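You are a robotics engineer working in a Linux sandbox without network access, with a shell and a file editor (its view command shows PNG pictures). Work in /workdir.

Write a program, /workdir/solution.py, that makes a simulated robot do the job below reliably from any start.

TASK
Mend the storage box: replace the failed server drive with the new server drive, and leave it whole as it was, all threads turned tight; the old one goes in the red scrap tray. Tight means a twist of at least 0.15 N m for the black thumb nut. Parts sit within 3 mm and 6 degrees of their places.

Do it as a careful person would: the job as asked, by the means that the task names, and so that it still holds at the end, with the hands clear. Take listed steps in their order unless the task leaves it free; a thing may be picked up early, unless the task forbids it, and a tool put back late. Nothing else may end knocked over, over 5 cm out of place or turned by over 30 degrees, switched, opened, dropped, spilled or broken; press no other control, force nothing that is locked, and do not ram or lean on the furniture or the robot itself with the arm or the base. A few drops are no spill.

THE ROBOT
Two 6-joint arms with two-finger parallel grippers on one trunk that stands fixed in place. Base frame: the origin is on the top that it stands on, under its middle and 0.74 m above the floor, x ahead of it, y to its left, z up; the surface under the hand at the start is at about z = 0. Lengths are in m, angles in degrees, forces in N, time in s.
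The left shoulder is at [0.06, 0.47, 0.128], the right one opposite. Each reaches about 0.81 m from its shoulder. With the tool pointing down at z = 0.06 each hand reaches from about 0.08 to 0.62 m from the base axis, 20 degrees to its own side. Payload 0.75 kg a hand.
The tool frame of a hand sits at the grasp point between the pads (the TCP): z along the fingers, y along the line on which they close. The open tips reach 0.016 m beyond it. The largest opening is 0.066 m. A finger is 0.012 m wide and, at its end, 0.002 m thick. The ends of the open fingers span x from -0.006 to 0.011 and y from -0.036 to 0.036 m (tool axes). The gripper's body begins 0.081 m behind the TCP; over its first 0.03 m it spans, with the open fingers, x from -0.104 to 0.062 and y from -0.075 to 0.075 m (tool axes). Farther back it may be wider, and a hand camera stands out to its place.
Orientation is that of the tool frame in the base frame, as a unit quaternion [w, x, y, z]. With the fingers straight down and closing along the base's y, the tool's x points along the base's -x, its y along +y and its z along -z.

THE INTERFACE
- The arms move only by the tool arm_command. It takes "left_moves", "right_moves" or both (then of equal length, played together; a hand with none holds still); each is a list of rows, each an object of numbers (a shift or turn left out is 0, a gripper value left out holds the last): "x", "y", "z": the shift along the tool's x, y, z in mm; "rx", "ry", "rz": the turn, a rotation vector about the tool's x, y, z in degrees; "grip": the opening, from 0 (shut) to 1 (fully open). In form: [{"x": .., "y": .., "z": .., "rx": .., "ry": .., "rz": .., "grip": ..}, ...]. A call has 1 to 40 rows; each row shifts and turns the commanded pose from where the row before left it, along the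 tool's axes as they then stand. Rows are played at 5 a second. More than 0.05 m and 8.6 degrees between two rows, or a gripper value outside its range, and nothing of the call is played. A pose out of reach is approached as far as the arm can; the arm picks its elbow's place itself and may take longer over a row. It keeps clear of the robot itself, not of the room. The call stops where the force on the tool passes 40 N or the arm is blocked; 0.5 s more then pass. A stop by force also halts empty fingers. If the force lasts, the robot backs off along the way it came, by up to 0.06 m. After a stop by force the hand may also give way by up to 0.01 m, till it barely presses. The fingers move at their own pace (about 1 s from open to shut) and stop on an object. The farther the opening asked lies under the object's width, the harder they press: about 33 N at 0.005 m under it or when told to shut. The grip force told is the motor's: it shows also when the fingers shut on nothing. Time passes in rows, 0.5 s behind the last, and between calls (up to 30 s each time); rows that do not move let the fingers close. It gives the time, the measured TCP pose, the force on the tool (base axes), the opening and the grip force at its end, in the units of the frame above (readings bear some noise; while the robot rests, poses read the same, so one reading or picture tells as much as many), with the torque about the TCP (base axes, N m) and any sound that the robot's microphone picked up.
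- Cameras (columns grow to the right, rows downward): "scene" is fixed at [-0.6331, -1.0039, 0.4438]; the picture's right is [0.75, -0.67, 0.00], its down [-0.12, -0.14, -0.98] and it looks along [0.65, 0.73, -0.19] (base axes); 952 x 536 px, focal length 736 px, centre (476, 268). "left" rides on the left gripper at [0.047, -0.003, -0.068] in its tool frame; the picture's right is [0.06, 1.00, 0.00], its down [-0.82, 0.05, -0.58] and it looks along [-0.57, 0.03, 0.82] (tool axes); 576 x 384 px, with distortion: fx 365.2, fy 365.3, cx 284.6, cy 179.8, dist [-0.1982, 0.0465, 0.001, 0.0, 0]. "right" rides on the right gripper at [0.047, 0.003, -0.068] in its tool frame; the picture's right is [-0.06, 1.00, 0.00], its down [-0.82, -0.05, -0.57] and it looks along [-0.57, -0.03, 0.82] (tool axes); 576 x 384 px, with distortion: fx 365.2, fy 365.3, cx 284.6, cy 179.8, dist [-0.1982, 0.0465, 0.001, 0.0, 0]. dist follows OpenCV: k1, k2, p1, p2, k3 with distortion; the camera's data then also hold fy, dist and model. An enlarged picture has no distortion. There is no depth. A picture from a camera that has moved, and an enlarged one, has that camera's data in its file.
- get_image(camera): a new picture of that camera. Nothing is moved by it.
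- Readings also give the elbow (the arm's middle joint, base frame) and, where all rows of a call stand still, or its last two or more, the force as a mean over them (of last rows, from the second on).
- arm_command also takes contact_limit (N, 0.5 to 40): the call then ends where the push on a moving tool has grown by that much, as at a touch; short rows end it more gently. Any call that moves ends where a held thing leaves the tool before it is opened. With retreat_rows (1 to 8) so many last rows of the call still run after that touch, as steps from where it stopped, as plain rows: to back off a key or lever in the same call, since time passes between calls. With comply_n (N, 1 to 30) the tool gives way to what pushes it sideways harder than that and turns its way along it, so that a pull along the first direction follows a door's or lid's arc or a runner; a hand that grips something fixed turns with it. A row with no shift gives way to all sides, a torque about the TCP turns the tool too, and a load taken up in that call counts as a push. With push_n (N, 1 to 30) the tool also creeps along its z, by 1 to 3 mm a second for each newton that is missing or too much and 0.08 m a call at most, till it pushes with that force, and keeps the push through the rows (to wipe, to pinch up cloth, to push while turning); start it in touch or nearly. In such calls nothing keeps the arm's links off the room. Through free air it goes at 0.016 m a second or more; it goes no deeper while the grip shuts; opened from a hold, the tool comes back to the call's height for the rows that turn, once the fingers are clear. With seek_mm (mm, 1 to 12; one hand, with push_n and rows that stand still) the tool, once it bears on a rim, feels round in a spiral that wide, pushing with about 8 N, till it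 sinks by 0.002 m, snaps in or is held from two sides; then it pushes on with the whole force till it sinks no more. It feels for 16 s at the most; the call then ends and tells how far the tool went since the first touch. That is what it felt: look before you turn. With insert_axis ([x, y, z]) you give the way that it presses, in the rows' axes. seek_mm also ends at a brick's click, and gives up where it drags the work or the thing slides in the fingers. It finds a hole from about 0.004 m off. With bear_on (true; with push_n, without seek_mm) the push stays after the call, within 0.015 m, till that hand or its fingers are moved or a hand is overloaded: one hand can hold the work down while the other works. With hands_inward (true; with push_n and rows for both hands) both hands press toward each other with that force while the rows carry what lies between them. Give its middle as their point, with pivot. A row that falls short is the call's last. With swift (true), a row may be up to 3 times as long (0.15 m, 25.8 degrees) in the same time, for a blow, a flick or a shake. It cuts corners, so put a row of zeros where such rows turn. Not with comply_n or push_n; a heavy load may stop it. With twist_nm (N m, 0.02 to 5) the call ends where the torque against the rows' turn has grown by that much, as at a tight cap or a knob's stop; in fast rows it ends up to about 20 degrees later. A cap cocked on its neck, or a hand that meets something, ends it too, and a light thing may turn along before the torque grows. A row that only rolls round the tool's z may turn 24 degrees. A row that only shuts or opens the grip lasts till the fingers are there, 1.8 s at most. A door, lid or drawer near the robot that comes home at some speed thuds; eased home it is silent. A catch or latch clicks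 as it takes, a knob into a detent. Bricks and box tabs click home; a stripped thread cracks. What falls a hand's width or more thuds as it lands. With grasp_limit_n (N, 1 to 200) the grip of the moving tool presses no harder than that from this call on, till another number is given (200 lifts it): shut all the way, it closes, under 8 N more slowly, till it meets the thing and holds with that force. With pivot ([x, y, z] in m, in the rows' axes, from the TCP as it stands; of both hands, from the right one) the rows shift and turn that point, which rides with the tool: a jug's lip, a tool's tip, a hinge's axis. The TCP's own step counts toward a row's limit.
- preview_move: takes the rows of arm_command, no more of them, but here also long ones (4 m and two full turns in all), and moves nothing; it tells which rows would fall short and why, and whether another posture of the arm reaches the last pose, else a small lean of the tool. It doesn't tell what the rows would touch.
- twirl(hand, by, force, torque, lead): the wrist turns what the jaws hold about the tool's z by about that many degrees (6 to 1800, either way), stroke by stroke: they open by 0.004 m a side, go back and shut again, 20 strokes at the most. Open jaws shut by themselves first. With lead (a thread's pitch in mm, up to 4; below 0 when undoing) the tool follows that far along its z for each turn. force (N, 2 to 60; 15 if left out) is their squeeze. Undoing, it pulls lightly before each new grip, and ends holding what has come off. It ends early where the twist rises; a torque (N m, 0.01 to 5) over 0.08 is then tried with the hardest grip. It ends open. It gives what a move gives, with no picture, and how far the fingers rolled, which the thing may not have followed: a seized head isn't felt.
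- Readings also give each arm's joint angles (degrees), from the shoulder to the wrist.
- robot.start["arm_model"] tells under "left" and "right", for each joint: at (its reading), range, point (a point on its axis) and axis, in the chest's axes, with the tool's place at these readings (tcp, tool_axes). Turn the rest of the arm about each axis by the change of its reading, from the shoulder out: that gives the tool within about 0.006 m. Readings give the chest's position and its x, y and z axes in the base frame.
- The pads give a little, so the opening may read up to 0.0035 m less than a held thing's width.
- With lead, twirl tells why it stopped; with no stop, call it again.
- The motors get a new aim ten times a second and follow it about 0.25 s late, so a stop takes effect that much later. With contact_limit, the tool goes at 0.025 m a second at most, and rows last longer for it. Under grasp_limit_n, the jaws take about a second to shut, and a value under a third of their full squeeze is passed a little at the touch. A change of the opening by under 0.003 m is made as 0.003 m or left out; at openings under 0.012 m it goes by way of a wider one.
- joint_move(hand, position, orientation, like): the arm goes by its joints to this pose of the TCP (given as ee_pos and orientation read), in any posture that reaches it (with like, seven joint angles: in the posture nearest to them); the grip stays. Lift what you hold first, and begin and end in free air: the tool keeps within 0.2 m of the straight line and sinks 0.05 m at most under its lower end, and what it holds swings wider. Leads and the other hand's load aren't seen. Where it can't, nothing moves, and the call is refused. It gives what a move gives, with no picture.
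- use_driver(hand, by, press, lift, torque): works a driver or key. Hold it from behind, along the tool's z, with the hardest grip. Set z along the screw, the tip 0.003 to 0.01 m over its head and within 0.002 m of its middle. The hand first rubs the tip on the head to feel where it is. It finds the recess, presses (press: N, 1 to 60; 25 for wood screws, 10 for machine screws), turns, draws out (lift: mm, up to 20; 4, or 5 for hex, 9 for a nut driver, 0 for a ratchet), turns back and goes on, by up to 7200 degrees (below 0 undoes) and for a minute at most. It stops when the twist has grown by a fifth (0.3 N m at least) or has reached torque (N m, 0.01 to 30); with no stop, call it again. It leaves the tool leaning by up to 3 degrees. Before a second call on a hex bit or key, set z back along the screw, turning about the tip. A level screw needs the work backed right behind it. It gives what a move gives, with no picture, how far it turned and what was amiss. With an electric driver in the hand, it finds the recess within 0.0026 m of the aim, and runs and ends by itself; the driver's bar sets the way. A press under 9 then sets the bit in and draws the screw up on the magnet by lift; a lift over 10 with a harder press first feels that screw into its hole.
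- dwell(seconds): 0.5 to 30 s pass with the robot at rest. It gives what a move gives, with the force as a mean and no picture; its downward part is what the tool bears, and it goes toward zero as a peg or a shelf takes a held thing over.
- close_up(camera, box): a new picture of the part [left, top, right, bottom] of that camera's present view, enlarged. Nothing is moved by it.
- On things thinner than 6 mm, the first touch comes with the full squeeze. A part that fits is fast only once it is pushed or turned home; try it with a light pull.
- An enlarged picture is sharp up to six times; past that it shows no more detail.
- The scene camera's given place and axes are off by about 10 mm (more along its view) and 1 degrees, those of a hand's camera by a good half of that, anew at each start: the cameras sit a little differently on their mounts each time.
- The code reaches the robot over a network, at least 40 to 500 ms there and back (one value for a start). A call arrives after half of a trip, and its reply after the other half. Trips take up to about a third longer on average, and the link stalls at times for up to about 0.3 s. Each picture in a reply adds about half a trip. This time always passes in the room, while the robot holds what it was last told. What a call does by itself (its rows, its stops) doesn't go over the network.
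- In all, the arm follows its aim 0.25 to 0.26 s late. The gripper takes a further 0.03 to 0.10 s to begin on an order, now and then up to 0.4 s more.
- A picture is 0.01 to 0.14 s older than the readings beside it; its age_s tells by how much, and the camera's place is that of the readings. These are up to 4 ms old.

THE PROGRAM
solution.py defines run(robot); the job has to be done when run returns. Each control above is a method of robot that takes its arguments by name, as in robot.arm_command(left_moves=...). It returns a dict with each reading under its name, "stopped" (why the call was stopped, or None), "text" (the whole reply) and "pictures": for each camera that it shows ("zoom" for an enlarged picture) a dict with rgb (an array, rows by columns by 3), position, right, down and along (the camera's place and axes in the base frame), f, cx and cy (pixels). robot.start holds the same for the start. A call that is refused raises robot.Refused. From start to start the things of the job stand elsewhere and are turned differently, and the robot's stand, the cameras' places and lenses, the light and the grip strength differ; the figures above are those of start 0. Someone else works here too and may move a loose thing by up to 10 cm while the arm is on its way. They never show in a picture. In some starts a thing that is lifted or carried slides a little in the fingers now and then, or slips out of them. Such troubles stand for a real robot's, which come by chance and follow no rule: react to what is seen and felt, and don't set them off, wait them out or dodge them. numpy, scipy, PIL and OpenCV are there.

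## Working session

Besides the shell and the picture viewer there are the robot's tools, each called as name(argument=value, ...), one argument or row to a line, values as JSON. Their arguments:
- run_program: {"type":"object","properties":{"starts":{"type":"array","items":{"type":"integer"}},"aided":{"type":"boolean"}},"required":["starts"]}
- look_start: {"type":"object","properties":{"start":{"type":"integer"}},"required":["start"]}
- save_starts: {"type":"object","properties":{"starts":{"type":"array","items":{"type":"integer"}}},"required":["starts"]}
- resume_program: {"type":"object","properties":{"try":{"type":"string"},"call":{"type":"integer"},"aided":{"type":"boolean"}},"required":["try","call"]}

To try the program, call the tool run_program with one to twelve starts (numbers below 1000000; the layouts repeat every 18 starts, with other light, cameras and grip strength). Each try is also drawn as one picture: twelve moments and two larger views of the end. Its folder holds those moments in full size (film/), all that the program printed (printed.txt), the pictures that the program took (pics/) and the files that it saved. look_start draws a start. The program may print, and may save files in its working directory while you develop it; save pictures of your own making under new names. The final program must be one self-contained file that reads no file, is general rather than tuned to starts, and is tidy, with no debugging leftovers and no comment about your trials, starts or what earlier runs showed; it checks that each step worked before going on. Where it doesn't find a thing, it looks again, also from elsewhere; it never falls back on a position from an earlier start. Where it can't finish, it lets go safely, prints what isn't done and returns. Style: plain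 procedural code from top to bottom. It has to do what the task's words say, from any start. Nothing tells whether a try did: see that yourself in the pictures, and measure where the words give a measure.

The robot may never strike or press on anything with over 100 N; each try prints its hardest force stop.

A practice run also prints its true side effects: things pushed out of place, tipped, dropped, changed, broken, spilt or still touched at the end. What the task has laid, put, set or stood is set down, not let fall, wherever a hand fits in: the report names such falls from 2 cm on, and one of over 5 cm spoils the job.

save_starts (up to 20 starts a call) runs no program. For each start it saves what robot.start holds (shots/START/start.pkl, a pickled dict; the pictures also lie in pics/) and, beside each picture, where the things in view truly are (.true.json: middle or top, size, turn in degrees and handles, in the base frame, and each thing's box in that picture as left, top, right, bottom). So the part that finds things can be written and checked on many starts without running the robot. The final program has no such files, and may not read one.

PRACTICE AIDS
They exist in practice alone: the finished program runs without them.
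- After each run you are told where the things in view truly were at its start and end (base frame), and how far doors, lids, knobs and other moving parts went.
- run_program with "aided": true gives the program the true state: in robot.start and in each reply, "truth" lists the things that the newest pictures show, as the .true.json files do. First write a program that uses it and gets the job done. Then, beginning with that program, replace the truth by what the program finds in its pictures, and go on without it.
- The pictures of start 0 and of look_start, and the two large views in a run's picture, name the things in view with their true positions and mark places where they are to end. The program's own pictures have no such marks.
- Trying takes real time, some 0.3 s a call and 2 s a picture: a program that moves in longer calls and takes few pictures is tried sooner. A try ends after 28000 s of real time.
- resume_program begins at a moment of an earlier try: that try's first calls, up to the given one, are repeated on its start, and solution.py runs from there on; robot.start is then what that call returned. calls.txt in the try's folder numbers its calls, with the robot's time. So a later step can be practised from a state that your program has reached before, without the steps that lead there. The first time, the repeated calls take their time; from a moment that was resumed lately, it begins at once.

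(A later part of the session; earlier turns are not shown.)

```bash
cd /workdir/dev; cat p7_plan.py p9_job.py
```

```text
# ---------------------------------------------------------------- planning ways, views, grasps and free spots

def arm_frames(hand, q):
    """The poses of the tool and of the forearm's end."""
    T = forward(hand, q)
    return T, frame(T[:3, 3] - HAND * T[:3, 2], rot([0, 0, -SIDE[hand] * q[0]]) @ rot([0, q[1] + q[2], 0]))


def terrain(rim, without=(), arm=None):
    """The heights of all that stands on the table, and of an arm that is in the way, widened by a rim."""
    heights = S["heights"]
    for name in S["parts"]:
        if name not in without:
            heights = stamp(heights, MODEL[name], where(name))
    if arm:
        for solids, T in zip((GRIPPER, FOREARM_SHAPE), arm_frames(arm, inverse(arm, where(arm)))):
            heights = stamp(heights, solids, T)
    return widened(heights, rim)


def under(heights, points):
    cells = np.clip(np.round((points[:, :2] - AREA[0]) / CELL).astype(int), 0, np.array(heights.shape[::-1]) - 1)
    return heights[cells[:, 1], cells[:, 0]]


def room(hand, q, heights, load=GRIPPER_POINTS):
    """By how much each point of the forearm, and each given point of the tool, clears the heights."""
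    tool, forearm = arm_frames(hand, q)
    points = np.vstack([apply(tool, load), apply(forearm, FOREARM_POINTS)])
    return points[:, 2] - under(heights, points)


def lifted(hand, T, height):
    """The pose raised toward a height, as far as the arm reaches."""
    rises = np.arange(height - T[2, 3], 0, -0.005)
    return next((raised(T, rise) for rise in rises if margin(hand, raised(T, rise)) > 0), T)


def load_of(hand):
    """Points that fill a gripper and what it holds, in the tool's axes."""
    return np.vstack([GRIPPER_POINTS] + [apply(inv(where(hand)) @ where(n), lattice(MODEL[n], 0.025)) for n in riders(hand)])


def low_route(hand, goal):
    """Poses, from over the start to over the goal, that carry a part as low as the things under it allow; or None."""
    heights, load = terrain(0.025, riders(hand), OTHER[hand]), load_of(hand)
    direct = [forward(hand, q) for q in np.linspace(inverse(hand, where(hand)), inverse(hand, goal), 40)]
    bulges, best = np.minimum(1, 1.5 * np.sin(np.linspace(0, np.pi, 40))), (np.inf, None)
    for inward, turn in itertools.product((0, 0.05, 0.1, 0.2, -0.05), (0, 40, -40)):
        poses = []
        for T, bulge in zip(direct, bulges):
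            out = (T[:3, 3] - shoulder(hand)) * [1, 1, 0]
            T = frame(-unit(out) * bulge * min(inward, np.linalg.norm(out) - 0.28)) @ T @ flat(0, 0, turn * bulge)
            poses.append(raised(T, 0.03 + (under(heights, apply(T, load)) - apply(T, load)[:, 2]).max()))
        needed = np.array([T[2, 3] for T in poses])
        needed[[0, -1]] = np.maximum(needed[[0, -1]], [where(hand)[2, 3], goal[2, 3]])
        steps = [0] + [np.linalg.norm(gap(A, B) * [1, 1, 0, 2, 2, 2]) / 1000 for A, B in zip(poses, poses[1:])]
        along = np.cumsum(steps)
        z = (needed - 1.3 * np.maximum(np.abs(along - along[:, None]) - max(steps), 0)).max(1)
        poses = [raised(T, height - T[2, 3]) for T, height in zip(poses, z)]
        cost = z**2 @ steps
        if cost < best[0] and all(margin(hand, T) > 1 and room(hand, inverse(hand, T), heights, load).min() > 0.02 for T in poses):
            best = (cost, poses)
    return best[1]


def route(hand, goal, rim=0.02):
    """Poses, from over the start to over the goal, through which the arm can swing freely; None if there are none."""
    low = riders(hand) and low_route(hand, goal)
    if low:
        return low
    heights, load = terrain(rim, riders(hand), OTHER[hand]), load_of(hand)
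    levels = np.arange(0.13 + load[:, 2].max(), 0.42, 0.02)
    ends = [[inverse(hand, lifted(hand, T, height)) for T in (where(hand), goal)] for height in levels]
    rng, best = np.random.default_rng(0), (np.inf, 0, np.zeros((2, 3)), [], 0.0)
    for attempt in range(250):
        k, detours = attempt, best[2]
        if attempt >= len(levels):
            k = np.clip(best[1] + rng.integers(-1, 2), 0, len(levels) - 1)
            detours = detours + rng.normal(size=(2, 3)) * [0.03, 0.03, 20] * rng.random() * 2
        way = list(np.linspace(*ends[k], 4))
        for i, (x, y, turn) in enumerate(detours, 1):
            T = forward(hand, way[i])
            T = frame([x, y, max(levels[k] - T[2, 3], 0)]) @ T @ flat(0, 0, turn)
            way[i] = np.clip(inverse(hand, T), JOINT_LOW + 6, JOINT_HIGH - 6)
        free = np.array([room(hand, q, heights, load) for a, b in zip(way, way[1:]) for q in np.linspace(a, b, 10)])
        lack = np.maximum(0.02 - free, 0).sum()
        if lack < best[0]:
            best = (lack, k, detours, way, free.min())
        if lack == 0 or attempt > 40 and best[4] > 0:
            return [forward(hand, q) for q in best[3]]
    return route(hand, goal, 0.005) if rim > 0.005 else None


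def travel(hand, goal, opening=None):
    """Go up, over all that is in the way, and down to a pose in free air."""
    step = gap(goal, where(hand))
    if np.linalg.norm(step[:2]) < 15 and np.linalg.norm(step[3:]) < 10:
        return line(hand, goal, opening=opening)
    poses = route(hand, goal)
    if not poses:
        raise Trouble("the %s arm has no free way" % hand)
    if poses[0][2, 3] - where(hand)[2, 3] > 0.003:
        line(hand, poses[0])
    swing(hand, poses[1:], opening)
    if np.linalg.norm(gap(where(hand), goal)[:3]) > 10:
        line(hand, goal)
    if np.linalg.norm(gap(where(hand), goal)[:3]) > 25:
        raise Trouble("the %s arm falls short" % hand)


def upright(hand, place, turn):
    """The tool straight down at a place, with the wrist turned so far from its middle."""
    out = np.asarray(place) - shoulder(hand)
    return downward(place, np.degrees(np.arctan2(out[1], out[0])) + turn)


def rest_pose(hand):
    return upright(hand, [0.26, 0.46 * SIDE[hand], 0.32], 0)


def park(hand):
    """Draw a hand back; if the other arm bars its way, that goes first."""
    if np.linalg.norm(gap(where(hand), rest_pose(hand))[:3]) > 30:
        if not riders(OTHER[hand]) and not route(hand, rest_pose(hand)):
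            travel(OTHER[hand], rest_pose(OTHER[hand]), FULL_OPENING)
        travel(hand, rest_pose(hand), FULL_OPENING)


def viewpoints(hand, target, distance, leans):
    """The poses in free air from which a hand's camera looks at a point."""
    heights, poses = terrain(0.04, arm=OTHER[hand]), []
    for yaw, lean, farther in itertools.product(range(0, 360, 20), leans, (0, 0.07)):
        T = downward(ORIGIN, yaw, lean)
        T[:3, 3] = target - apply(T @ S[hand]["mount"], np.array([0, -0.17, 1]) * (distance + farther))
        if margin(hand, T) > 3 and room(hand, inverse(hand, T), heights).min() > 0.03 and T[2, 3] > 0.15:
            poses.append(T)
    return poses


def edges_from(hand, T, name):
    """How many edge points of a part the hand's camera would show from a tool pose."""
    eye = inv(T @ S[hand]["mount"])
    return visible_edges(S[hand]["lens"], assembly(name), eye @ where(name), surroundings(hand, eye, name))[3].sum()


def holds(name, spare=False):
    """The ways to hold a part, as tool poses in its frame, each with its drawback; spare ones are for tight corners."""
    grip = GRIP[name]
    leans, shifts = ((0, 15, -15, 30, -30), (0, grip["aside"], -grip["aside"])) if spare else (grip["leans"], (0,))
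    return [(downward([shift, 0, grip["height"] - PAD], turn, lean) @ frame([0, 0, -PAD]), abs(lean) / 4 + 100 * abs(shift))
            for shift in set(shifts) for lean in leans for turn in grip["turns"]]


def obstacles(name, rim, extra=()):
    """What the gripper has to clear at a part: where that stands on the table, and where it sits in the box."""
    maps = [terrain(0, without) for without in ([name], [name, "chassis"] + riders("chassis"))]
    maps = [widened(stamp(heights, extra, where("tray")), rim) for heights in maps]
    return [np.where(heights > 0.002, heights, -1) for heights in maps]


def pinches(name):
    """The ways to pinch a fallen part: tool poses in its frame, each with the part's width there and the open gripper's points."""
    found = []
    for point, turn, width in PINCHES[name]:
        points = lattice(gripper(min(width + 18, 66) / 1000), 0.01)
        for lean, back in itertools.product(range(0, 360, 9), (0, 180)):
            hold = frame(np.array(point) / 1000, rot(turn) @ rot([0, lean, 0])) @ flat(0, 0, back, -PAD) @ frame([-0.002, 0, 0])
            if apart(apply(hold, points), MODEL[name], np.eye(4)) > 0.001:
                found.append((hold, width / 1000, points))
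    return found


def headroom(T, heights=None, points=GRIPPER_POINTS):
    """By how much a gripper at T clears the heights, or the bare table; its far parts are given more room."""
    placed = apply(T, points)
    return (placed[:, 2] + 0.05 * (points[:, 2] - 0.016) - (0 if heights is None else under(heights, placed))).min()


def stance(name, hold):
    """How a part in this hold is best let go on the table, and its worth: most if it gets upright, else less the lower its top.

    Where the gripper would meet the table, the part is let go leaning by as much as it rights itself.
    """
    if name not in S["fallen"]:
        return 1, np.eye(4)
    best = (-2, resting(name, rot(tipping(-hold[:3, 2]))))
    for up in [np.array([0, 0, 1.0]), np.array([0, 0, -1.0])] + [rot([0, 0, turn])[0] for turn in SIDES[name]]:
        R = rot(tipping(up))
        ease_off = unit(tipping(-(R @ hold[:3, :3])[:, 2]))
        for lean in range(0, 1 + (TOPPLE[name] if up[2] > 0 else 15 * (name in NUTS)), 5):
            pose = resting(name, rot(lean * ease_off) @ R)
            if headroom(pose @ hold) > -0.001 and (pose @ hold)[2, 2] < -0.05:
                best = max(best, (up[2] - lean / 200 - (pose @ hold)[2, 2] / 5, pose), key=lambda found: found[0])
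                break
    return best


def ease(hand, name, pose, hold, maps, lift=0.05):
    """How easily a hand holds a part at a pose and lifts it from there, up to 15; at 0 it only just can."""
    T, in_box = pose @ hold, pose[2, 3] > 0.012 and name not in S["fallen"]
    reach = min(margin(hand, T), margin(hand, raised(T, GRIP[name]["lift"] if in_box else lift)), margin(hand, backed(name, T, 0.04)), 15)
    return reach if reach < 0 else min(reach, 1000 * room(hand, inverse(hand, T), maps[int(in_box)], OPEN_POINTS[name]).min())


def backed(name, T, distance):
    """The tool pose from which the hand comes in to a part: straight above, or along the fingers to a fallen one."""
    return T @ frame([0, 0, -distance]) if name in S["fallen"] else raised(T, distance)


def reaching(name, poses, points):
    """The hand that best reaches these tool poses at a fallen part, and how easily, up to 15; at 0 the gripper's points don't fit."""
    placed, heights = np.vstack([apply(T, points) for T in poses]), terrain(0.01, [name])
    if headroom(poses[0], S["heights"], points) < -0.001 or any(apart(placed, MODEL[n], where(n)) < 0.002 for n in S["parts"] if n != name):
        return 0, None
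    return max((min(min(margin(hand, T), 1000 * room(hand, inverse(hand, T), heights, points[:0]).min(), 15) for T in poses), hand)
               for hand in SIDE)


def choose_pinch(name):
    """The hand, hold and width with which a fallen part is taken best, so as to set it down nearer to upright; or None."""
    best = (-np.inf, None)
    for hold, width, points in pinches(name):
        T = where(name) @ hold
        reach, hand = reaching(name, (T, backed(name, T, 0.04), raised(T, 0.04)), points) if headroom(T) > -0.01 else (0, None)
        if reach > 1:
            worth = stance(name, hold)[0] - T[2, 2] / 10 - 3 * np.linalg.norm(apply(hold, [0, 0, PAD]) - centre_of(name)) + reach / 100
            best = max(best, (worth, (hand, hold, width)), key=lambda found: found[0])
    return best[1]


def choose_drag(name):
    """The hand, the pose of its shut fingertips on a part that lies tight, and the way along which to draw it out; or None."""
    corners = apply(where(name), corners_of(name))
    top, space = np.r_[corners.mean(0)[:2], corners[:, 2].max()], distances(terrain(0, [name]) > corners[:, 2].min() + 0.004)
    ways = [length * rot([0, 0, turn])[0] for length in (0.03, 0.06) for turn in range(0, 360, 15)]
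    way = max(ways, key=lambda way: under(space, top + np.outer(np.linspace(0.1, 1, 10), way)).sum())
    shut, best = lattice(gripper(0), 0.01), (1, None)
    for behind, lean, yaw, turn in itertools.product((0, 0.004, 0.007), (0, 15, 30, 45), range(0, 360, 30), (0, 90, 180)):
        T = downward(top - behind * unit(way), yaw, lean) @ flat(0, 0, turn) @ frame([-0.003, 0, -0.016])
        reach, hand = reaching(name, (T, frame(way) @ T, backed(name, T, 0.04)), shut)
        worth = reach - lean / 5 + 1500 * behind * (reach > 3)  # pressed behind its middle, the part doesn't tip
        best = max(best, (worth, (hand, T, way)), key=lambda found: found[0])
    return best[1]


def distances(taken):
    return cv2.distanceTransform((~taken).astype(np.uint8), cv2.DIST_L2, 5) * CELL


def bare_places(hand, name):
    """The places on the table that a hand reaches, the roomiest first, and a map of how much bare table is round each."""
    heights, places = terrain(0, [name]), level(0, 0.02).reshape(-1, 3)
    space, clear = distances(heights > 0), distances(heights > 0.06)
    reach = np.linalg.norm(places[:, :2] - shoulder(hand)[:2], axis=1)
    worth = np.minimum(under(clear, places), 0.2) + np.minimum(under(space, places), 0.14) / 2
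    worth -= np.linalg.norm(places - where("chassis")[:3, 3], axis=1) / 20 + np.maximum(np.abs(reach - 0.39) - 0.08, 0)
    good = (reach > 0.26) & (reach < 0.56) & (places[:, 0] > 0.05) & (under(space, places) > 0.025)
    return places[good][np.argsort(-worth[good])], space


def spots_for(hand, name, hold, goals, rim, least):
    """Poses with a rim of bare table round them, the roomiest first, at which a hand can set down a part in this hold.

    With goals, only those from which a hand can take the part on to one of them.
    """
    (places, space), corners, lie = bare_places(hand, name), lattice(MODEL[name], 0.02), stance(name, hold)[1]
    maps, near = obstacles(name, 0.01 + rim / 2, FULL_TRAY), obstacles(name, 0.01)
    onward = [(taker, way) for taker in SIDE for way, _ in holds(name)
              if any(ease(taker, name, goal, way, near) > least for goal in goals)]
    for place, yaw in itertools.product(places[under(space, places) > rim], range(0, 360, 30)):
        pose = flat(*place[:2], yaw) @ lie
        if (under(space, apply(pose, corners)).min() > rim and ease(hand, name, pose, hold, maps, 0.12) > least
                and (not goals or any(ease(taker, name, pose, way, maps, 0.12) > least for taker, way in onward))):
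            yield pose


def free_spot(hand, name, goals=()):
    """A pose on the bare table to which a hand can carry the part that it holds."""
    hold, barred = inv(where(name)) @ where(hand), []
    for rim, least in MARGINS:
        for pose in spots_for(hand, name, hold, goals, rim, least):
            if all(np.linalg.norm(gap(pose, tried) / [80, 80, 80, 45, 45, 45]) > 1 for tried in barred):
                if route(hand, raised(pose, 0.04) @ hold):
                    return pose
                barred.append(pose)
                if len(barred) % 5 == 0:
                    break
    raise Trouble("there is no free spot for the " + name)


def choose_grasp(name, pose, goals=()):
    """The best hand and hold for taking a part from a pose to one of the goals, with that goal; None if there is none.

    Without goals, a hand is the better the more room it has for laying the part down.
    """
    def elbow_room(hand):
        counts = [len(list(itertools.islice(spots_for(hand, name, holds(name)[0][0], (), *margins), 50))) for margins in MARGINS]
        return 2 * np.log(np.array(counts) + 0.1).sum()

    bonus = {hand: 0 if goals else elbow_room(hand) for hand in SIDE}
    for rim, spare in ((0.015, False), (0.01, False), (0.01, True), (0.005, False), (0.005, True)):
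        maps, best = obstacles(name, rim), (-np.inf, None)
        for hand, (hold, drawback) in itertools.product(SIDE, holds(name, spare and not goals and pose[2, 3] < 0.012)):
            start = ease(hand, name, pose, hold, maps)
            for goal in (goals or [pose]) if start > 1 and (hand, name, S["parts"][name]["owner"]) not in S["barred"] else ():
                least = min(start, ease(hand, name, goal, hold, maps))
                worth = least - drawback - np.linalg.norm(pose[:3, 3] - shoulder(hand)) + bonus[hand]
                if least > 1 and worth > best[0]:
                    best = (worth, (hand, hold, goal))
        if best[1]:
            return best[1]
    return None


def apart(points, solids, T):
    """The least distance between points and the solids at T."""
    local = apply(inv(T), points)
    return min(np.linalg.norm(local - np.clip(local, *bounds(solid)), axis=1).min() for solid in solids)


def run_up(T):
    """The poses through which a leaning tool comes in over the pose T."""
    return [raised(T, 0.015) @ frame([0, 0, -back]) for back in (0.12, 0.06, 0)]


def pressing_pose(hand):
    """Where a hand's shut fingertips best hold the box down, on a sound drive or an end wall, while the other hand pulls."""
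    shut, pulled = lattice(gripper(0), 0.015), S["seat"]["old drive"][0, 3]
    maps = [terrain(0.01, arm=OTHER[hand])] + [terrain(0.005)] * 2
    tool, forearm = arm_frames(OTHER[hand], inverse(OTHER[hand], where(OTHER[hand])))
    busy = [(gripper(0.015), tool), (gripper(0.015), raised(tool, 0.035)), (FOREARM_SHAPE, forearm)]
    ledges = [(SEAT[bay][0, 3], 0.116, 0.016, (45, 60), range(0, 360, 15)) for bay in BAYS if bay in S["parts"]]
    ledges += [(0.108 * s, 0.0705, 0.006, (60, 70), range(90 * s + 30, 90 * s + 151, 15)) for s in BOTH]
    best = (0, None)
    for (x, z, tip, leans, yaws), y in itertools.product(ledges, (-0.024, 0, 0.024)):
        leverage = min(min((0.18 + s * x) / (0.11 + s * pulled) for s in BOTH), (0.085 - abs(y)) / 0.052, 1.25)
        for yaw, lean, turn in itertools.product(yaws, leans, range(0, 360, 90)):
            T = where("chassis") @ downward([x, y, z], yaw, lean) @ flat(0, 0, turn) @ frame([-0.003, 0, -tip])
            way = run_up(T)
            reach = margin(hand, T) > 2 and min(margin(hand, pose) for pose in way)
            if reach > 2 and all(room(hand, inverse(hand, pose), heights, shut).min() > 0 for pose, heights in zip(way, maps)):
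                own = [apply(pose, shut) for pose in way] + [apply(arm_frames(hand, inverse(hand, T))[1], FOREARM_POINTS)]
                free = min(apart(np.vstack(own), solids, pose) for solids, pose in busy)
                worth = 40 * leverage + 500 * min(free, 0.03) + min(reach, 12) / 2
                if free > 0.006 and worth > best[0]:
                    best = (worth, T)
                    trace('press', 'lev %.2f free %.3f reach %.0f yaw %d lean %d turn %d x %d y %d' % (leverage, free, reach, yaw, lean, turn, x * 1000, y * 1000))
    return best[1]


def get_ready():
    """Raise the hands, and learn how each camera sees its own fingers."""
    for hand in SIDE:
        line(hand, raised(where(hand), max(0.32 - where(hand)[2, 3], 0.005)))
        swing(hand, [rest_pose(hand)])
    for hand in SIDE:
        for opening in (0.03, FULL_OPENING):
            set_grip(hand, opening)
            pic = picture(hand)
            see_fingers(pic)
        if pic["rgb"].std() < 5:
            raise Trouble("the %s camera shows nothing" % hand)
        S[hand]["lens"] = dict(pic, hidden=finger_mask(pic, pic["eye"] @ where(hand), FULL_OPENING))
        S[hand]["black"] = np.median(pic["rgb"][S[hand]["lens"]["hidden"] > 0], 0).astype(np.float32)


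def find_things():
    """Find the box, the tray and the new drive, and map what else stands on the table."""
    put("chassis", flat(9, 9, -90), FIXED)
    for name in ("hood",) + NUTS:
        put(name, SEAT[name], SEATED, "chassis")
    pics, missing = [], {"chassis": 0, "tray": 0, "new drive": 0.004}
    for shift in (0, 0.04, -0.04):
        pics += survey(shift)
        missing = {name: foot for name, foot in missing.items() if not identify(name, pics, (foot,))}
        if not missing:
            break
    else:
        raise Trouble("can't find: " + ", ".join(missing))
    S["survey"] = pics[:]
    put("holder", raised(where("new drive"), -0.004), FIXED)
    S["heights"] = survey_heights(pics, {"chassis": 0.04, "tray": 0.02, "holder": 0.03})
    find_label(pics)
    close = []
    for hand in ["left"] * 3 + ["right"] * 3:
        for pic in look_at(hand, "chassis", close):
            see(pic, "chassis", 0.7)
            close.append(pic)


def uncover(*names):
    for name in names:
        put(name, SEAT[name], SEATED, "chassis")


def free_hands():
    """Set down whatever a hand still holds, and draw both hands back."""
    for hand in sorted(SIDE, key=lambda hand: len(riders(hand))):
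        for name in riders(hand):
            lay_aside(hand, name)
        if S[hand]["width"] < 0.06:
            set_grip(hand, S[hand]["width"] + 0.008)
        park(hand)


STEPS = [("getting ready", get_ready), ("finding the things", find_things),
         ("undoing the left nut", unscrew, "left nut"), ("undoing the right nut", unscrew, "right nut"),
         ("taking off the hood", take_off, "hood"), ("", uncover, "bridge", "bar", *BAYS),
         ("taking off the fan bridge", take_off, "bridge"), ("taking off the clamp bar", take_off, "bar"),
         ("finding the failed drive", find_failed_drive), ("scrapping the failed drive", scrap_old_drive),
         ("fitting the new drive", fit_new_drive), ("putting on the clamp bar", put_on, "bar"),
         ("putting on the fan bridge", put_on, "bridge"), ("putting on the hood", put_on, "hood"),
         ("tightening the left nut", screw_on, "left nut"), ("tightening the right nut", screw_on, "right nut"),
         ("drawing back the hands", free_hands)]


def attempt(step, *args):
    """Do a step, starting it over with free hands after a trouble; tells whether it got done."""
    for again in range(6):
        try:
            if again:
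                free_hands()
                for name in list(S["fallen"]):
                    recover(name)
                    del S["fallen"][name]
                    if name == "new drive" and not S["parts"][name]["owner"]:
                        find_label([])
            step(*args)
            return True
        except (Trouble, S["robot"].Refused) as trouble:
            print("Trouble:", trouble)
    return False


def run(robot):
    begin(robot)
    for k, (title, step, *args) in enumerate(STEPS):
        if not attempt(step, *args):
            attempt(free_hands)
            print("Not done:", ", ".join(title for title, *_ in STEPS[k:] if title))
            return
    print("The box is mended.")
```

```bash
cd /workdir/dev; sed -n 1,330p p8_skills.py
```

```text
# ---------------------------------------------------------------- looking

def survey(shift=0.0):
    """Take pictures all over the table from high above it."""
    pics = []
    for hand in SIDE:
        for k, (x, y) in enumerate(((0.26 - shift, 0.46), (0.38, 0.22 + shift), (0.16 + shift, 0.1))):
            for turn in (-135, -45, 45, 135)[::(-1)**k]:
                swing(hand, [upright(hand, [x, y * SIDE[hand], 0.32], turn + 600 * shift)], FULL_OPENING)
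                pics.append(picture(hand))
        swing(hand, [rest_pose(hand)])
    return pics


def middle_of(name):
    """The middle of a part's upper half, and the distance from which it fits well into a picture."""
    corners = lattice(assembly(name), 1)
    low, high = corners.min(0), corners.max(0)
    distance = 0.16 + 0.4 * (high - low)[:2].max() + 0.12 * (name in S["fallen"])
    return apply(where(name), low + (high - low) * [0.5, 0.5, 0.75]), distance


def look_at(hand, name, earlier=(), faces=0):
    """A picture of a part from where the hand sees most of it, and from another side than the earlier pictures.

    With faces, views along the part's x are preferred: they show the drives' labels.
    """
    if not riders(OTHER[hand]):
        park(OTHER[hand])
    target, distance = middle_of(name)
    sides = [unit(inv(pic["eye"])[:3, 3] - target) for pic in earlier if pic["hand"] == hand]

    def worth(T):
        side = unit((T @ S[hand]["mount"])[:3, 3] - target)
        new = min([0.8] + [np.linalg.norm(side - other) for other in sides])
        return (1 + edges_from(hand, T, name)) * new * (1 + faces * (side @ where(name)[:3, 0])**2)

    poses = viewpoints(hand, target, distance, (-15, 5, 25))
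    if not poses:
        return []
    travel(hand, max(poses, key=worth), FULL_OPENING)
    return [picture(hand)]


def nearer_hands(name):
    return sorted(SIDE, key=lambda hand: np.linalg.norm(where(name)[:3, 3] - shoulder(hand)))


def locate(name, hand=None):
    """Find a part where it was last seen, else round about there, else anywhere on the table."""
    hand = hand or nearer_hands(name)[0]
    seated = S["parts"][name]["owner"] == "chassis"
    name = "chassis" if seated else name
    loosen(name, [3, 3, 0.2, 0.1, 0.1, 2])
    pics, feet = [], (0, 0.004) if "drive" in name else (0,)
    for looker in (hand, hand, OTHER[hand]):
        new = look_at(looker, name, pics)
        pics += new
        if new and (see(new[0], name, 0.72) or len(pics) > 1 and identify(name, pics, feet)):
            return
    for looker in SIDE:
        park(looker)
    if not identify(name, pics + survey(), feet):
        if name in GRIP:
            S["fallen"][name] = GRIP[name]["width"]
        raise Trouble("the %s can't be found" % name)


def find_label(pics):
    """Tell which of the new drive's broad faces bears the label."""
    for hand in nearer_hands("new drive") * 2:
        label = dark_share("new drive", -1, pics) - dark_share("new drive", 1, pics)
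        if abs(label) > 0.25:
            break
        pics = pics + look_at(hand, "new drive", pics, 20)
    put("new drive", where("new drive") @ flat(0, 0, 180 * (label < 0)), [3, 3, 0.5, 0.5, 0.5, 2])


def inspect(name):
    """Pictures of a fallen part from four sides, as they are and, if it is small in them, enlarged."""
    pics, close, place = [], [], apply(where(name), centre_of(name))
    for hand in np.repeat(nearer_hands(name), 4):
        for pic in look_at(hand, name, pics) if len(pics) < 4 else ():
            middle = np.clip(project(pic, apply(pic["eye"], place)), 60, np.array(pic["rgb"].shape[1::-1]) - 60)
            pics.append(pic)
            close.append(picture(hand, np.r_[middle - 60, middle + 60]) if name in NUTS else pic)
    for landmark in ("chassis", "tray"):
        loosen(landmark, [2, 2, 0, 0, 0, 1])
        review(pics, landmark)
    review(pics + close)
    return pics, close


def changes_on_table(name):
    """Look all over the table again, for what may be the part and wasn't there at first."""
    for hand in SIDE:
        park(hand)
    loosen("chassis", [3, 3, 0, 0, 0, 2])
    pics = survey()
    review(pics, "chassis")
    return [evidence(pic, name, before) for pic, before in zip(pics, S["survey"])]


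def find_fallen(name):
    """Find a fallen part in whatever pose: where it was let go, else round about there, else anywhere on the table."""
    spots, views = np.vstack([level(z, 0.01).reshape(-1, 3) for z in np.arange(0.008, 0.22, 0.016)]), []
    for attempt in range(8):
        place, (pics, close) = apply(where(name), centre_of(name)), inspect(name)
        away = np.linalg.norm((spots - place)[:, :2], axis=1)
        poses = likely_poses(name, [evidence(pic, name) for pic in close] + views * (name not in NUTS), spots[away < 0.05])
        if poses and choose_pose(name, close, poses):
            if np.linalg.norm(apply(where(name), centre_of(name)) - place) < 0.06:
                return
            continue
        views += [evidence(pic, name) for pic in pics] + (changes_on_table(name) if attempt == 1 else [])
        views = [played_down(view, place, 0.04 * bool(attempt)) for view in views]
        for pose, _ in likely_poses(name, views, spots[away < (2 if attempt else 0.25)])[:1]:
            put(name, pose, FIXED)
    raise Trouble("the fallen %s can't be found" % name)


def watch(hand, name, axis):
    """Bring the other hand to where it sees both the box and the part held over it, looking along an axis of the box."""
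    other, target = OTHER[hand], apply(where("chassis"), [0, 0, 0.14])

    def worth(T):
        across = abs(unit((T @ S[other]["mount"])[:3, 3] - target) @ where("chassis")[:3, axis])
        return edges_from(other, T, name) * edges_from(other, T, "chassis")**0.5 * (0.1 + across**2)

    poses = viewpoints(other, target, 0.27, (10, 25, 40, 55))
    if poses:
        travel(other, max(poses, key=worth), FULL_OPENING)
    return [hand] + [other] * bool(poses)


def check_hold(name, hands):
    """Measure anew how a part sits in the fingers; the cameras of these hands look at it, and at the box if it is near."""
    hand = S["parts"][name]["owner"]
    pics = [picture(looker) for looker in hands]
    near = np.linalg.norm(where(name)[:2, 3] - where("chassis")[:2, 3]) < 0.12
    start, fits = (S["x"], S["P"]), []
    for slip in (0.7, 4):
        S["x"], S["P"] = start[0].copy(), start[1].copy()
        give(name, slip * np.array([1, 0.1, 1, 0.15, 1.5, 0.15]))  # it slides and turns in the plane of the pads
        matches = [see(pic, name, 0.6) for pic in pics]
        fits.append((sum(np.array([found["count"], found["score"]]) for found in matches if found), S["x"], S["P"]))
    S["x"], S["P"] = fits[int(np.all(0.96 * fits[1][0] > fits[0][0]))][1:]  # a long slide has to fit clearly better
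    loosen("chassis", [0.4, 0.4, 0, 0, 0, 0.15])
    for pic in pics if near else ():
        see(pic, "chassis", 0.6)


# ---------------------------------------------------------------- taking and setting down

def carrying(name, pose):
    """The tool pose that puts a held part at a pose."""
    return pose @ inv(S["parts"][name]["pose"] @ nudge(value(name)))


def glance(hand, name, least):
    """Tell whether a part shows right under the hand, and refine its place."""
    pic, seated = picture(hand), S["parts"][name]["owner"] == "chassis"
    give("chassis" if seated else name, [1, 1, 0, 0, 0, 0.5], where("chassis" if seated else name)[:3, 3])
    return any([seated and see(pic, "chassis"), see(pic, name, least)])


def reach_for(hand, name, hold):
    """Bring the open fingers round a part, looking on the way; close by, the hand's shadow hides some of its edges."""
    def grasp(height=0.0):
        return backed(name, where(name) @ hold, height)

    park(OTHER[hand])
    travel(hand, grasp(0.04) if name in S["fallen"] else lifted(hand, grasp(), grasp()[2, 3] + 0.05), opening_for(name))
    for height, least in ((0.022, 0.55), (0, 0.48), (None, 0.4)):
        if not glance(hand, name, least) and name not in S["fallen"]:
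            raise Trouble("the %s isn't where it was" % name)
        if height is not None:
            line(hand, grasp(height), 8)
            settle(hand, lambda: grasp(height), [1, 1, 2 if height else 1, 0.7, 0.7, 1], tries=5)


def close_on(hand, name):
    set_grip(hand, 0)
    if not holding(hand, name):
        set_grip(hand, opening_for(name))
        raise Trouble("the fingers didn't close on the " + name)


def pull(hand, name, start, forces):
    """Pull a part straight up from the tool pose start, harder and harder; tells whether it came along."""
    q = readings_for(hand, start)
    for force in forces:
        S["heard"], free_rise = "", gap(forward(hand, q + leaning_on(hand, [0, 0, force])), forward(hand, q))[2]
        stopped, rise = bear(hand, q, force), gap(where(hand), start)[2]
        trace('pull', force, gap(where(hand), start), 'of %.0f' % free_rise, S["reply"][hand + "_contact_force"], S[hand]["width"])
        if not holding(hand, name):
            return False
        if S["heard"] or rise > 0.6 * free_rise:
            bear(hand, readings_for(hand, raised(start, rise / 1000)), 0)
            return True
        if stopped:
            break
    bear(hand, q, 0)
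    return False


def hold_down(hand, T):
    """Lean on the box with the shut fingertips, at the tool pose T in the box's frame."""
    for k in range(3):
        (line if k else travel)(hand, run_up(where("chassis") @ T)[k], opening=0)
        see(picture(hand), "chassis", 0.6)
    settle(hand, lambda: run_up(where("chassis") @ T)[-1], [1.5, 1.5, 4, 2, 2, 2], tries=4)
    line(hand, raised(where("chassis") @ T, -0.004), 3, free=False, contact_limit=6)
    bear(hand, S[hand]["q"], -30)
    trace('held down', offset(where("chassis") @ T, where(hand)), S["reply"][hand + "_contact_force"])


def unplug(hand, name):
    """Pull a drive off its plug; if that takes more than the box weighs, the other hand holds the box down."""
    start, held, other = where(hand), inv(where(hand)) @ where(name), OTHER[hand]
    free = pull(hand, name, start, (10, 14, 18))
    T = None if free or not holding(hand, name) else pressing_pose(other)
    if T is not None:
        hold_down(other, inv(where("chassis")) @ T)
        free = pull(hand, name, start, (24, 29, 34, 39, 44))
        bear(other, S[other]["q"], 0)
        for pose in run_up(T)[::-2]:
            line(other, pose, 10, free=False)
    if not free:
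        S["barred"] = [(hand, name, "chassis")] * (T is None and holding(hand, name))
        set_grip(hand, GRIP[name]["opening"])
        line(hand, raised(where(hand), 0.04), 8)
        raise Trouble("the %s doesn't come free" % name)
    put(name, held, [1, 0.3, 1, 0.4, 1, 0.4], hand)
    park(other)


def pick(hand, name, hold):
    """Take a part and lift it clear of where it was."""
    seated = S["parts"][name]["owner"] == "chassis"
    reach_for(hand, name, hold)
    close_on(hand, name)
    start = where(hand)
    if seated and "drive" in name:
        unplug(hand, name)
    else:
        hand_to(name, hand, [0.4, 0.4, 0.4, 0.4, 0.4, 0.4])
    line(hand, raised(start, GRIP[name]["lift"] if seated else 0.04), 5)
    check_hold(name, [hand])


def unhook(hand, name):
    """Open the fingers by stages; a pad that has caught on the handle and drags it along is scraped off lengthwise."""
    for opening, force in ((0.03, 12), (0.042, 15), (0.054, 18), (0.066, 20)):
        before = where(name)
        set_grip(hand, opening)
        loosen(name, [1, 5, 0.5, 0.5, 0.5, 1])
        dragged = not see(picture(hand), name, 0.6) or abs(offset(before, where(name), [0, 0, 0.1])[1]) > 3.5
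        trace('unhook', offset(before, where(name), [0, 0, 0.1]))
        if not dragged:
            return
        T, shifts = where(hand), np.outer(np.sin(np.linspace(0, 2 * np.pi, 13)), 0.014 * before[:3, 0])
        path = [readings_for(hand, frame(shift) @ T) + leaning_on(hand, [0, 0, -force]) for shift in shifts]
        play(hand, path + [readings_for(hand, T)], free=False)
        loosen(name, [8, 3, 0.5, 0.5, 0.5, 2])
        see(picture(hand), name, 0.6)


def let_go(hand, name, owner=None):
    """Open the fingers and draw them straight up off a part."""
    hand_to(name, owner, [0.7, 0.7, 1, 0.5, 0.5, 0.5])
    if name == "hood" and name not in S["fallen"]:
        unhook(hand, name)
    set_grip(hand, max(opening_for(name), S[hand]["width"]))
    T = where(hand)
    line(hand, backed(name, T, 0.04) if name in S["fallen"] else lifted(hand, T, T[2, 3] + 0.045), 8)


def tip_down(hand, name):
    """Lower a part that leans on one end, in an arc about that end; it turns between the pads as the tool comes upright."""
    T, corners = where(hand) @ frame([0, 0, PAD]), apply(where(name), corners_of(name))
    foot, turn, back = corners[corners[:, 2].argmin()], tipping(where(name)[:3, 2]), tipping(-T[:3, 2])
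    path = [frame(apply(nudge(np.r_[ORIGIN, share * turn], foot), T[:3, 3]), rot(0.7 * share * back) @ T[:3, :3])
            for share in np.linspace(0, 0.95, 25)]
    put(name, inv(path[-1] @ frame([0, 0, -PAD])) @ nudge(np.r_[ORIGIN, 0.95 * turn], foot) @ where(name), SEATED, hand)
    play(hand, [readings_for(hand, pose @ frame([0, 0, -PAD])) for pose in path], free=False, contact_limit=15)


def set_down(hand, name, pose):
    travel(hand, carrying(name, raised(pose, 0.04)))
    check_hold(name, [hand])
    line(hand, carrying(name, raised(pose, 0.008)), 8)
    settle(hand, lambda: carrying(name, raised(pose, 0.008)), [3, 3, 1.5, 0.8, 0.8, 3], tries=4)
    line(hand, carrying(name, raised(pose, -0.0015)), 3, free=False, contact_limit=12)
    if pose[2, 2] > 0 and abs(pose[2, 0]) > 0.2 and name in ON_RODS:
        tip_down(hand, name)
    let_go(hand, name)
    if name not in S["fallen"]:
        put(name, flat(*where(name)[:2, 3], heading(where(name)), pose[2, 3]), [1.5, 1.5, 0.5, 0.2, 0.2, 1])
        if not see(picture(hand), name, 0.6):
            locate(name, hand)


def lay_aside(hand, name, goals=()):
    set_down(hand, name, free_spot(hand, name, goals))


def fetch(name, goals):
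    """Take a part with a hand that reaches one of the goals(), if need be by way of the table; gives hand and goal."""
    for _ in range(2):
        choice = choose_grasp(name, where(name), goals())
        locate(name, choice and choice[0])
        choice = choose_grasp(name, where(name), goals())
        if choice:
            pick(choice[0], name, choice[1])
            return choice[0], choice[2]
        choice = choose_grasp(name, where(name))
        if not choice:
            break
        pick(choice[0], name, choice[1])
        lay_aside(choice[0], name, goals())
    raise Trouble("the %s is out of reach" % name)


def drag(hand, name, T, way):
    """Press on a part with the shut fingertips, at the tool pose T, and draw it along a way."""
    park(OTHER[hand])
    hold = inv(where(name)) @ T
```

```bash
cd /workdir/dev; sed -n 331,660p p8_skills.py
```

```text
    travel(hand, backed(name, T, 0.04), 0)
    glance(hand, name, 0.5)
    line(hand, backed(name, where(name) @ hold, 0.006), 8)
    settle(hand, lambda: raised(where(name) @ hold, 0.005), [1, 1, 2, 2, 2, 2], tries=5)
    path = [frame(share * way) @ where(name) @ hold for share in np.r_[0, 0, np.linspace(0, 1, 20)]]
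    play(hand, [readings_for(hand, pose) + leaning_on(hand, [0, 0, -5]) for pose in path], free=False)
    trace('dragged', gap(where(hand), path[-1]), S["reply"][hand + "_contact_force"])
    line(hand, backed(name, path[-1], 0.04), 8, free=False)
    put(name, frame(way) @ where(name), FIXED)


def recover(name):
    """Find a fallen part and move it, by stages if need be, till it stands upright on the bare table or lies in its place."""
    for _ in range(6):
        find_fallen(name)
        pose = where(name)
        stands = pose[2, 2] > 0.98
        roomy = under(distances(terrain(0, [name]) > 0), apply(pose, corners_of(name))).min() > 0.015
        if alike(name, pose, seat_of(name)) and abs(off_seat(name)[2]) < 3:
            return hand_to(name, "chassis", FIXED)
        if stands and roomy or name == "old drive" and in_tray(name, pose):
            return
        pinch = choose_pinch(name)
        push = not pinch and not roomy and choose_drag(name)
        if pinch:
            hand, hold, S["fallen"][name] = pinch
            pick(hand, name, hold)
            lay_aside(hand, name)
        elif push:
            drag(push[0], name, *push[1:])
        elif stands:
            return
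        else:
            raise Trouble("the fallen %s is out of reach" % name)
    raise Trouble("the fallen %s can't be set upright" % name)


def seat_of(name, height=0.0):
    return where("chassis") @ raised(S["seat"][name], height)


def off_seat(name):
    """How far a part lies from its seat."""
    return offset(seat_of(name), where(name))


def feel_about(hand, T, force, width):
    """Lean on what lies under the tool pose T and rub to and fro, so that a hole finds its rod."""
    out = unit((T[:3, 3] - shoulder(hand)) * [1, 1, 0])
    side, lean = np.cross([0, 0, 1], out), leaning_on(hand, [0, 0, -force])
    path = [readings_for(hand, T), readings_for(hand, T) + lean]
    for k in range(1, 33):
        shift = min(1, k / 8) * np.sin(k * np.pi / 2) * out + np.interp(k, [0, 8, 24, 32], [0, 1, -1, 0]) * side
        path.append(readings_for(hand, frame(width * shift) @ T) + lean)
    play(hand, path, free=False)


# ---------------------------------------------------------------- the steps of the job

def take_off(name):
    """Lift the hood, the fan bridge or the clamp bar off the rods and lay it on the table."""
    if S["parts"][name]["owner"] != "chassis":
        return locate(name)
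    hand, _ = fetch(name, tuple)
    lay_aside(hand, name)


def put_on(name):
    """Thread the clamp bar, the fan bridge or the hood onto the rods and let it down to its seat."""
    hand, _ = fetch(name, lambda: [seat_of(name)])
    tips, holes = ON_RODS[name], [[s * ROD, 0, 0.155 - S["seat"][name][2, 3] - ON_RODS[name]] for s in BOTH]

    def over(height):
        return carrying(name, seat_of(name, height))

    def sunk():
        return 0.155 - apply(inv(where("chassis")) @ where(name), holes)[:, 2].max()

    travel(hand, over(GRIP[name]["lift"]))
    lookers = watch(hand, name, 1)
    check_hold(name, lookers)
    settle(hand, lambda: over(GRIP[name]["lift"]), [2, 2, 5, 1, 1, 0.7], tries=4)
    for attempt in range(6):
        line(hand, over(tips + 0.005), 6, free=False)
        check_hold(name, lookers)
        settle(hand, lambda: over(tips + 0.003), [0.8, 0.8, 1.5, 0.6, 0.4, 0.3], tries=6)
        feel_about(hand, over(tips), 2.5 + 0.3 * attempt, 0.002 + 0.0004 * attempt)
        line(hand, over(tips - 0.003), 2, free=False)
        check_hold(name, lookers)
        if sunk() > 0.0015:
            break
    else:
        line(hand, over(GRIP[name]["lift"]), 6, free=False)
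        park(OTHER[hand])
        raise Trouble("the %s doesn't go onto the rods" % name)
    line(hand, over(-0.001), 3, free=False, contact_limit=12)
    let_go(hand, name, "chassis")
    confirm_seat(name, lookers)


def looks_seated(name, pics):
    """Measure a part and the box, each by itself, and tell whether the part lies on its seat."""
    hand_to(name, None, [1, 1, 2, 1, 1, 0.5])
    loosen("chassis", [1, 1, 0, 0, 0, 0.4])
    seen = [(see(pic, "chassis"), see(pic, name, 0.6))[1] for pic in pics]
    hand_to(name, "chassis", FIXED)
    trace('seat', off_seat(name))
    return any(seen) and (np.abs(off_seat(name)) < [6, 6, 3, 2, 1.5, 3]).all()


def confirm_seat(name, lookers):
    """Check that a part has come all the way down, where rods or guides centre it; from then on it counts as seated."""
    pics = [picture(looker) for looker in lookers]
    further = (looks_seated(name, look_at(hand, name, pics)) for hand in nearer_hands("chassis"))
    if not looks_seated(name, pics) and not any(further):
        raise Trouble("the %s isn't in its place" % name)
    absorb("chassis", name, ORIGIN, S["seat"][name], np.diag([1, 1, 1, 1, 1, 4.0]))
    put(name, S["seat"][name], SEATED, "chassis")


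def grip_nut(hand, name, turn):
    """Turn the open fingers back round a nut, till the wrist stands at turn, centre them on it and shut them."""
    def grasp():
        return upright(hand, apply(where(name), [0, 0, GRIP[name]["height"]]), turn)

    set_grip(hand, 0.036)
    roll(hand, S[hand]["q"][5] * SIDE[hand] - readings_for(hand, grasp())[5] * SIDE[hand])
    glance(hand, name, 0.5)
    settle(hand, grasp, [0.8, 0.8, 1, 0.6, 0.6, 6], tries=5)
    close_on(hand, name)


def turn_nut(hand, name, turn, pause=0):
    torque = roll(hand, turn, pause)
    part = S["parts"][name]
    part["pose"] = raised(part["pose"], -PITCH * turn / 360)
    part["pose"][2, 3] = np.clip(part["pose"][2, 3], 0.151, 0.156)
    return torque


def comes_off(hand):
    """Pull lightly at a nut, again and again; one that its thread still holds is left as it was."""
    start, q = where(hand), S[hand]["q"]
    for force in (2, 2, 3, 3, 3):
        rise = gap(where(hand), start)[2] / 1000
        play(hand, [readings_for(hand, raised(start, rise + 0.0015)) + leaning_on(hand, [0, 0, force])], free=False)
        trace('pull', force, gap(where(hand), start)[:3], S["reply"][hand + "_contact_force"])
        if gap(where(hand), start)[2] > 3.5:
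            return True
    play(hand, [q], free=False)
    return False


def reach_for_nut(name, turn):
    """Bring a hand round a nut that is on its rod; gives that hand."""
    choice = choose_grasp(name, where(name))
    locate(name, choice and choice[0])
    choice = choose_grasp(name, where(name))
    if not choice:
        raise Trouble("the %s is out of reach" % name)
    grasp = upright(choice[0], apply(where(name), [0, 0, GRIP[name]["height"]]), turn)
    reach_for(choice[0], name, inv(where(name)) @ grasp)
    return choice[0]


def unscrew(name):
    """Undo a thumb nut and lay it on the table."""
    if S["parts"][name]["owner"] != "chassis":
        return locate(name)
    hand = reach_for_nut(name, -STROKE / 2)
    for _ in range(16):
        grip_nut(hand, name, -STROKE / 2)
        turn_nut(hand, name, -STROKE)
        if S["parts"][name]["pose"][2, 3] > 0.1545 and holding(hand, name) and comes_off(hand):
            break
    else:
        raise Trouble("the %s doesn't come off" % name)
    put(name, inv(raised(downward(ORIGIN, 0), GRIP[name]["height"])), [1, 0.3, 1, 0.5, 0.5, 0], hand)
    line(hand, raised(where(hand), GRIP[name]["lift"]), 5)
    lay_aside(hand, name)


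def start_nut(name):
    """Set a thumb nut on its rod and turn it till the thread holds it; gives the hand that is still on it."""
    hand, _ = fetch(name, lambda: [seat_of(name) @ flat(0, 0, yaw) for yaw in range(0, 360, 60)])

    def over(height):
        T = upright(hand, seat_of(name, 0.006 + height)[:3, 3], STROKE / 2)
        return frame(-T[:3, :3] @ (inv(where(hand)) @ where(name))[:3, 3]) @ T

    travel(hand, over(0.02))
    for attempt in range(5):
        check_hold(name, [hand])
        held = inv(where(hand)) @ where(name)
        if np.linalg.norm(held[:2, 3]) > 0.003 or held[2, 2] > -np.cos(np.radians(5)):
            raise Trouble("the %s sits askew in the fingers" % name)
        line(hand, over(0.004), 5)
        settle(hand, lambda: over(0.003), [0.6, 0.6, 1.5, 0.6, 0.6, 6], tries=6)
        line(hand, over(0), free=False)
        play(hand, [readings_for(hand, over(-0.0005)) + leaning_on(hand, [0, 0, -3])], free=False)
        trace('nut down', off_seat(name), S["reply"][hand + "_contact_force"])
        if attempt:
            feel_about(hand, over(-0.0005), 3, 0.001 + 0.0005 * attempt)
        roll(hand, STROKE)
        if not comes_off(hand):
            put(name, raised(S["seat"][name], 0.0045), SEATED, "chassis")
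            return hand
        line(hand, raised(where(hand), 0.012), 5)
        swing(hand, [over(0.015)])
    raise Trouble("the %s doesn't take the thread" % name)


def screw_on(name):
    """Put a thumb nut on its rod and turn it till the twist has risen enough over that of the free thread."""
    hand = reach_for_nut(name, STROKE / 2) if S["parts"][name]["owner"] == "chassis" else start_nut(name)
    running, enough, rises = S["running"].setdefault((hand, name), []), TIGHT, [0, 0]
    for _ in range(16):
        grip_nut(hand, name, STROKE / 2)
        turned, peak = 0, 0
        while turned < STROKE:
            step = 10 if max(rises[-4:]) > 0.07 else 100 if S["parts"][name]["pose"][2, 3] > 0.1522 else 30
            step = min(step, STROKE - turned)
            twist, turned = turn_nut(hand, name, step, 2), turned + step
            running += [min(twist, 0.15)] * (len(running) < 12)
            rises.append(twist - np.median(running))
            peak = max(peak, rises[-1])
            trace('twist %s %d %d %.2f %.2f w %.4f' % (name, _, turned, twist, rises[-1], S[hand]["width"]))
            if sorted(rises)[-3] > enough:  # single readings are noisy
                set_grip(hand, GRIP[name]["opening"])
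                line(hand, raised(where(hand), 0.04), 8)
                return confirm_seat(name, [hand])
            if S[hand]["width"] < 0.0207 or peak > max(0.15, rises[-1] + 0.12):  # the fingers slide: grip anew
                enough = max(enough - 0.015, 0.18)
                break
    raise Trouble("the %s doesn't get tight" % name)


def find_failed_drive():
    """Tell the bay of the drive with the red stripe, and which way the drives' labels face."""
    pics, stripe = [], [[0, y, 0.1] for y in np.linspace(-0.025, 0.025, 9)]
    for hand in nearer_hands("chassis") * 3:
        for pic in look_at(hand, "chassis", pics, 20 * bool(pics)):
            see(pic, "chassis")
            pics.append(dict(pic, eye=inv(where(hand + " camera"))))
        red = [count_colour(pics, apply(where(bay), stripe), "red")[1].sum() for bay in BAYS]
        label = dark_share(BAYS[0], -1, pics) - dark_share(BAYS[-1], 1, pics)
        trace('red', red, 'label', label)
        if sorted(red)[-1] > 6 + 2 * sorted(red)[-2] and abs(label) > 0.25:
            break
    else:
        raise Trouble("the failed drive can't be told from the others")
    for bay in BAYS:
        S["seat"][bay] = SEAT[bay] @ flat(0, 0, 180 * (label < 0))
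        put(bay, S["seat"][bay], SEATED, "chassis")
    bay = BAYS[int(np.argmax(red))]
    del S["parts"][bay]
    S["seat"]["old drive"] = S["seat"]["new drive"] = S["seat"][bay]
    put("old drive", S["seat"][bay], SEATED, "chassis")


def tray_spots():
    return [where("tray") @ flat(x, y, yaw, 0.004)
            for x, y in ((0, 0), (-0.02, -0.035), (-0.02, 0.035), (0.02, -0.035), (0.02, 0.035)) for yaw in range(0, 360, 45)]


def scrap_old_drive():
    """Pull the failed drive and stand it in the tray."""
    locate("tray")
    if in_tray("old drive", where("old drive")):
        return
    hand, spot = fetch("old drive", tray_spots)
    spot = inv(where("tray")) @ spot
    travel(hand, carrying("old drive", where("tray") @ raised(spot, 0.05)))
    if not see(picture(hand), "tray", 0.6):
        raise Trouble("the tray isn't where it was")
    set_down(hand, "old drive", where("tray") @ spot)


def fit_new_drive():
    """Slide the new drive into the empty bay and press it home."""
    name = "new drive"
    hand, _ = fetch(name, lambda: [seat_of(name)])

    def over(height):
        return carrying(name, seat_of(name, height))

    travel(hand, over(GRIP[name]["lift"]))
    lookers = watch(hand, name, 0)
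    heights = [GRIP[name]["lift"], 0.065]
    for attempt in range(5):
        for height in heights:
            line(hand, over(height), 8, free=False)
            check_hold(name, lookers)
            settle(hand, lambda: over(height), [1, 1, 4, 0.7, 0.7, 1], [0, 0, 0.1], tries=5)
        S["heard"] = ""
        line(hand, over(0.002), 5, free=False, contact_limit=12)
        if off_seat(name)[2] > 6:
            feel_about(hand, over(off_seat(name)[2] / 1000), 4, 0.003 + 0.0007 * attempt)
            line(hand, over(0.002), 5, free=False, contact_limit=12 + 2 * attempt)
        if off_seat(name)[2] < 6:
            break
        heights = [off_seat(name)[2] / 1000 + 0.006]
    else:
        line(hand, over(GRIP[name]["lift"]), 6, free=False)
        raise Trouble("the new drive doesn't go into its bay")
    for force in (12, 18, 24, 30, 35, 40, 45):
        stopped = bear(hand, readings_for(hand, over(0)), -force)
        trace('push', force, off_seat(name), S["reply"][hand + "_contact_force"], S["heard"])
        if S["heard"] or stopped:
            break
    snapped = bool(S["heard"])
    bear(hand, readings_for(hand, over(0)), 0)
    let_go(hand, name, "chassis")
    confirm_seat(name, lookers)
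    if not snapped:
        raise Trouble("the new drive hasn't snapped home")
```

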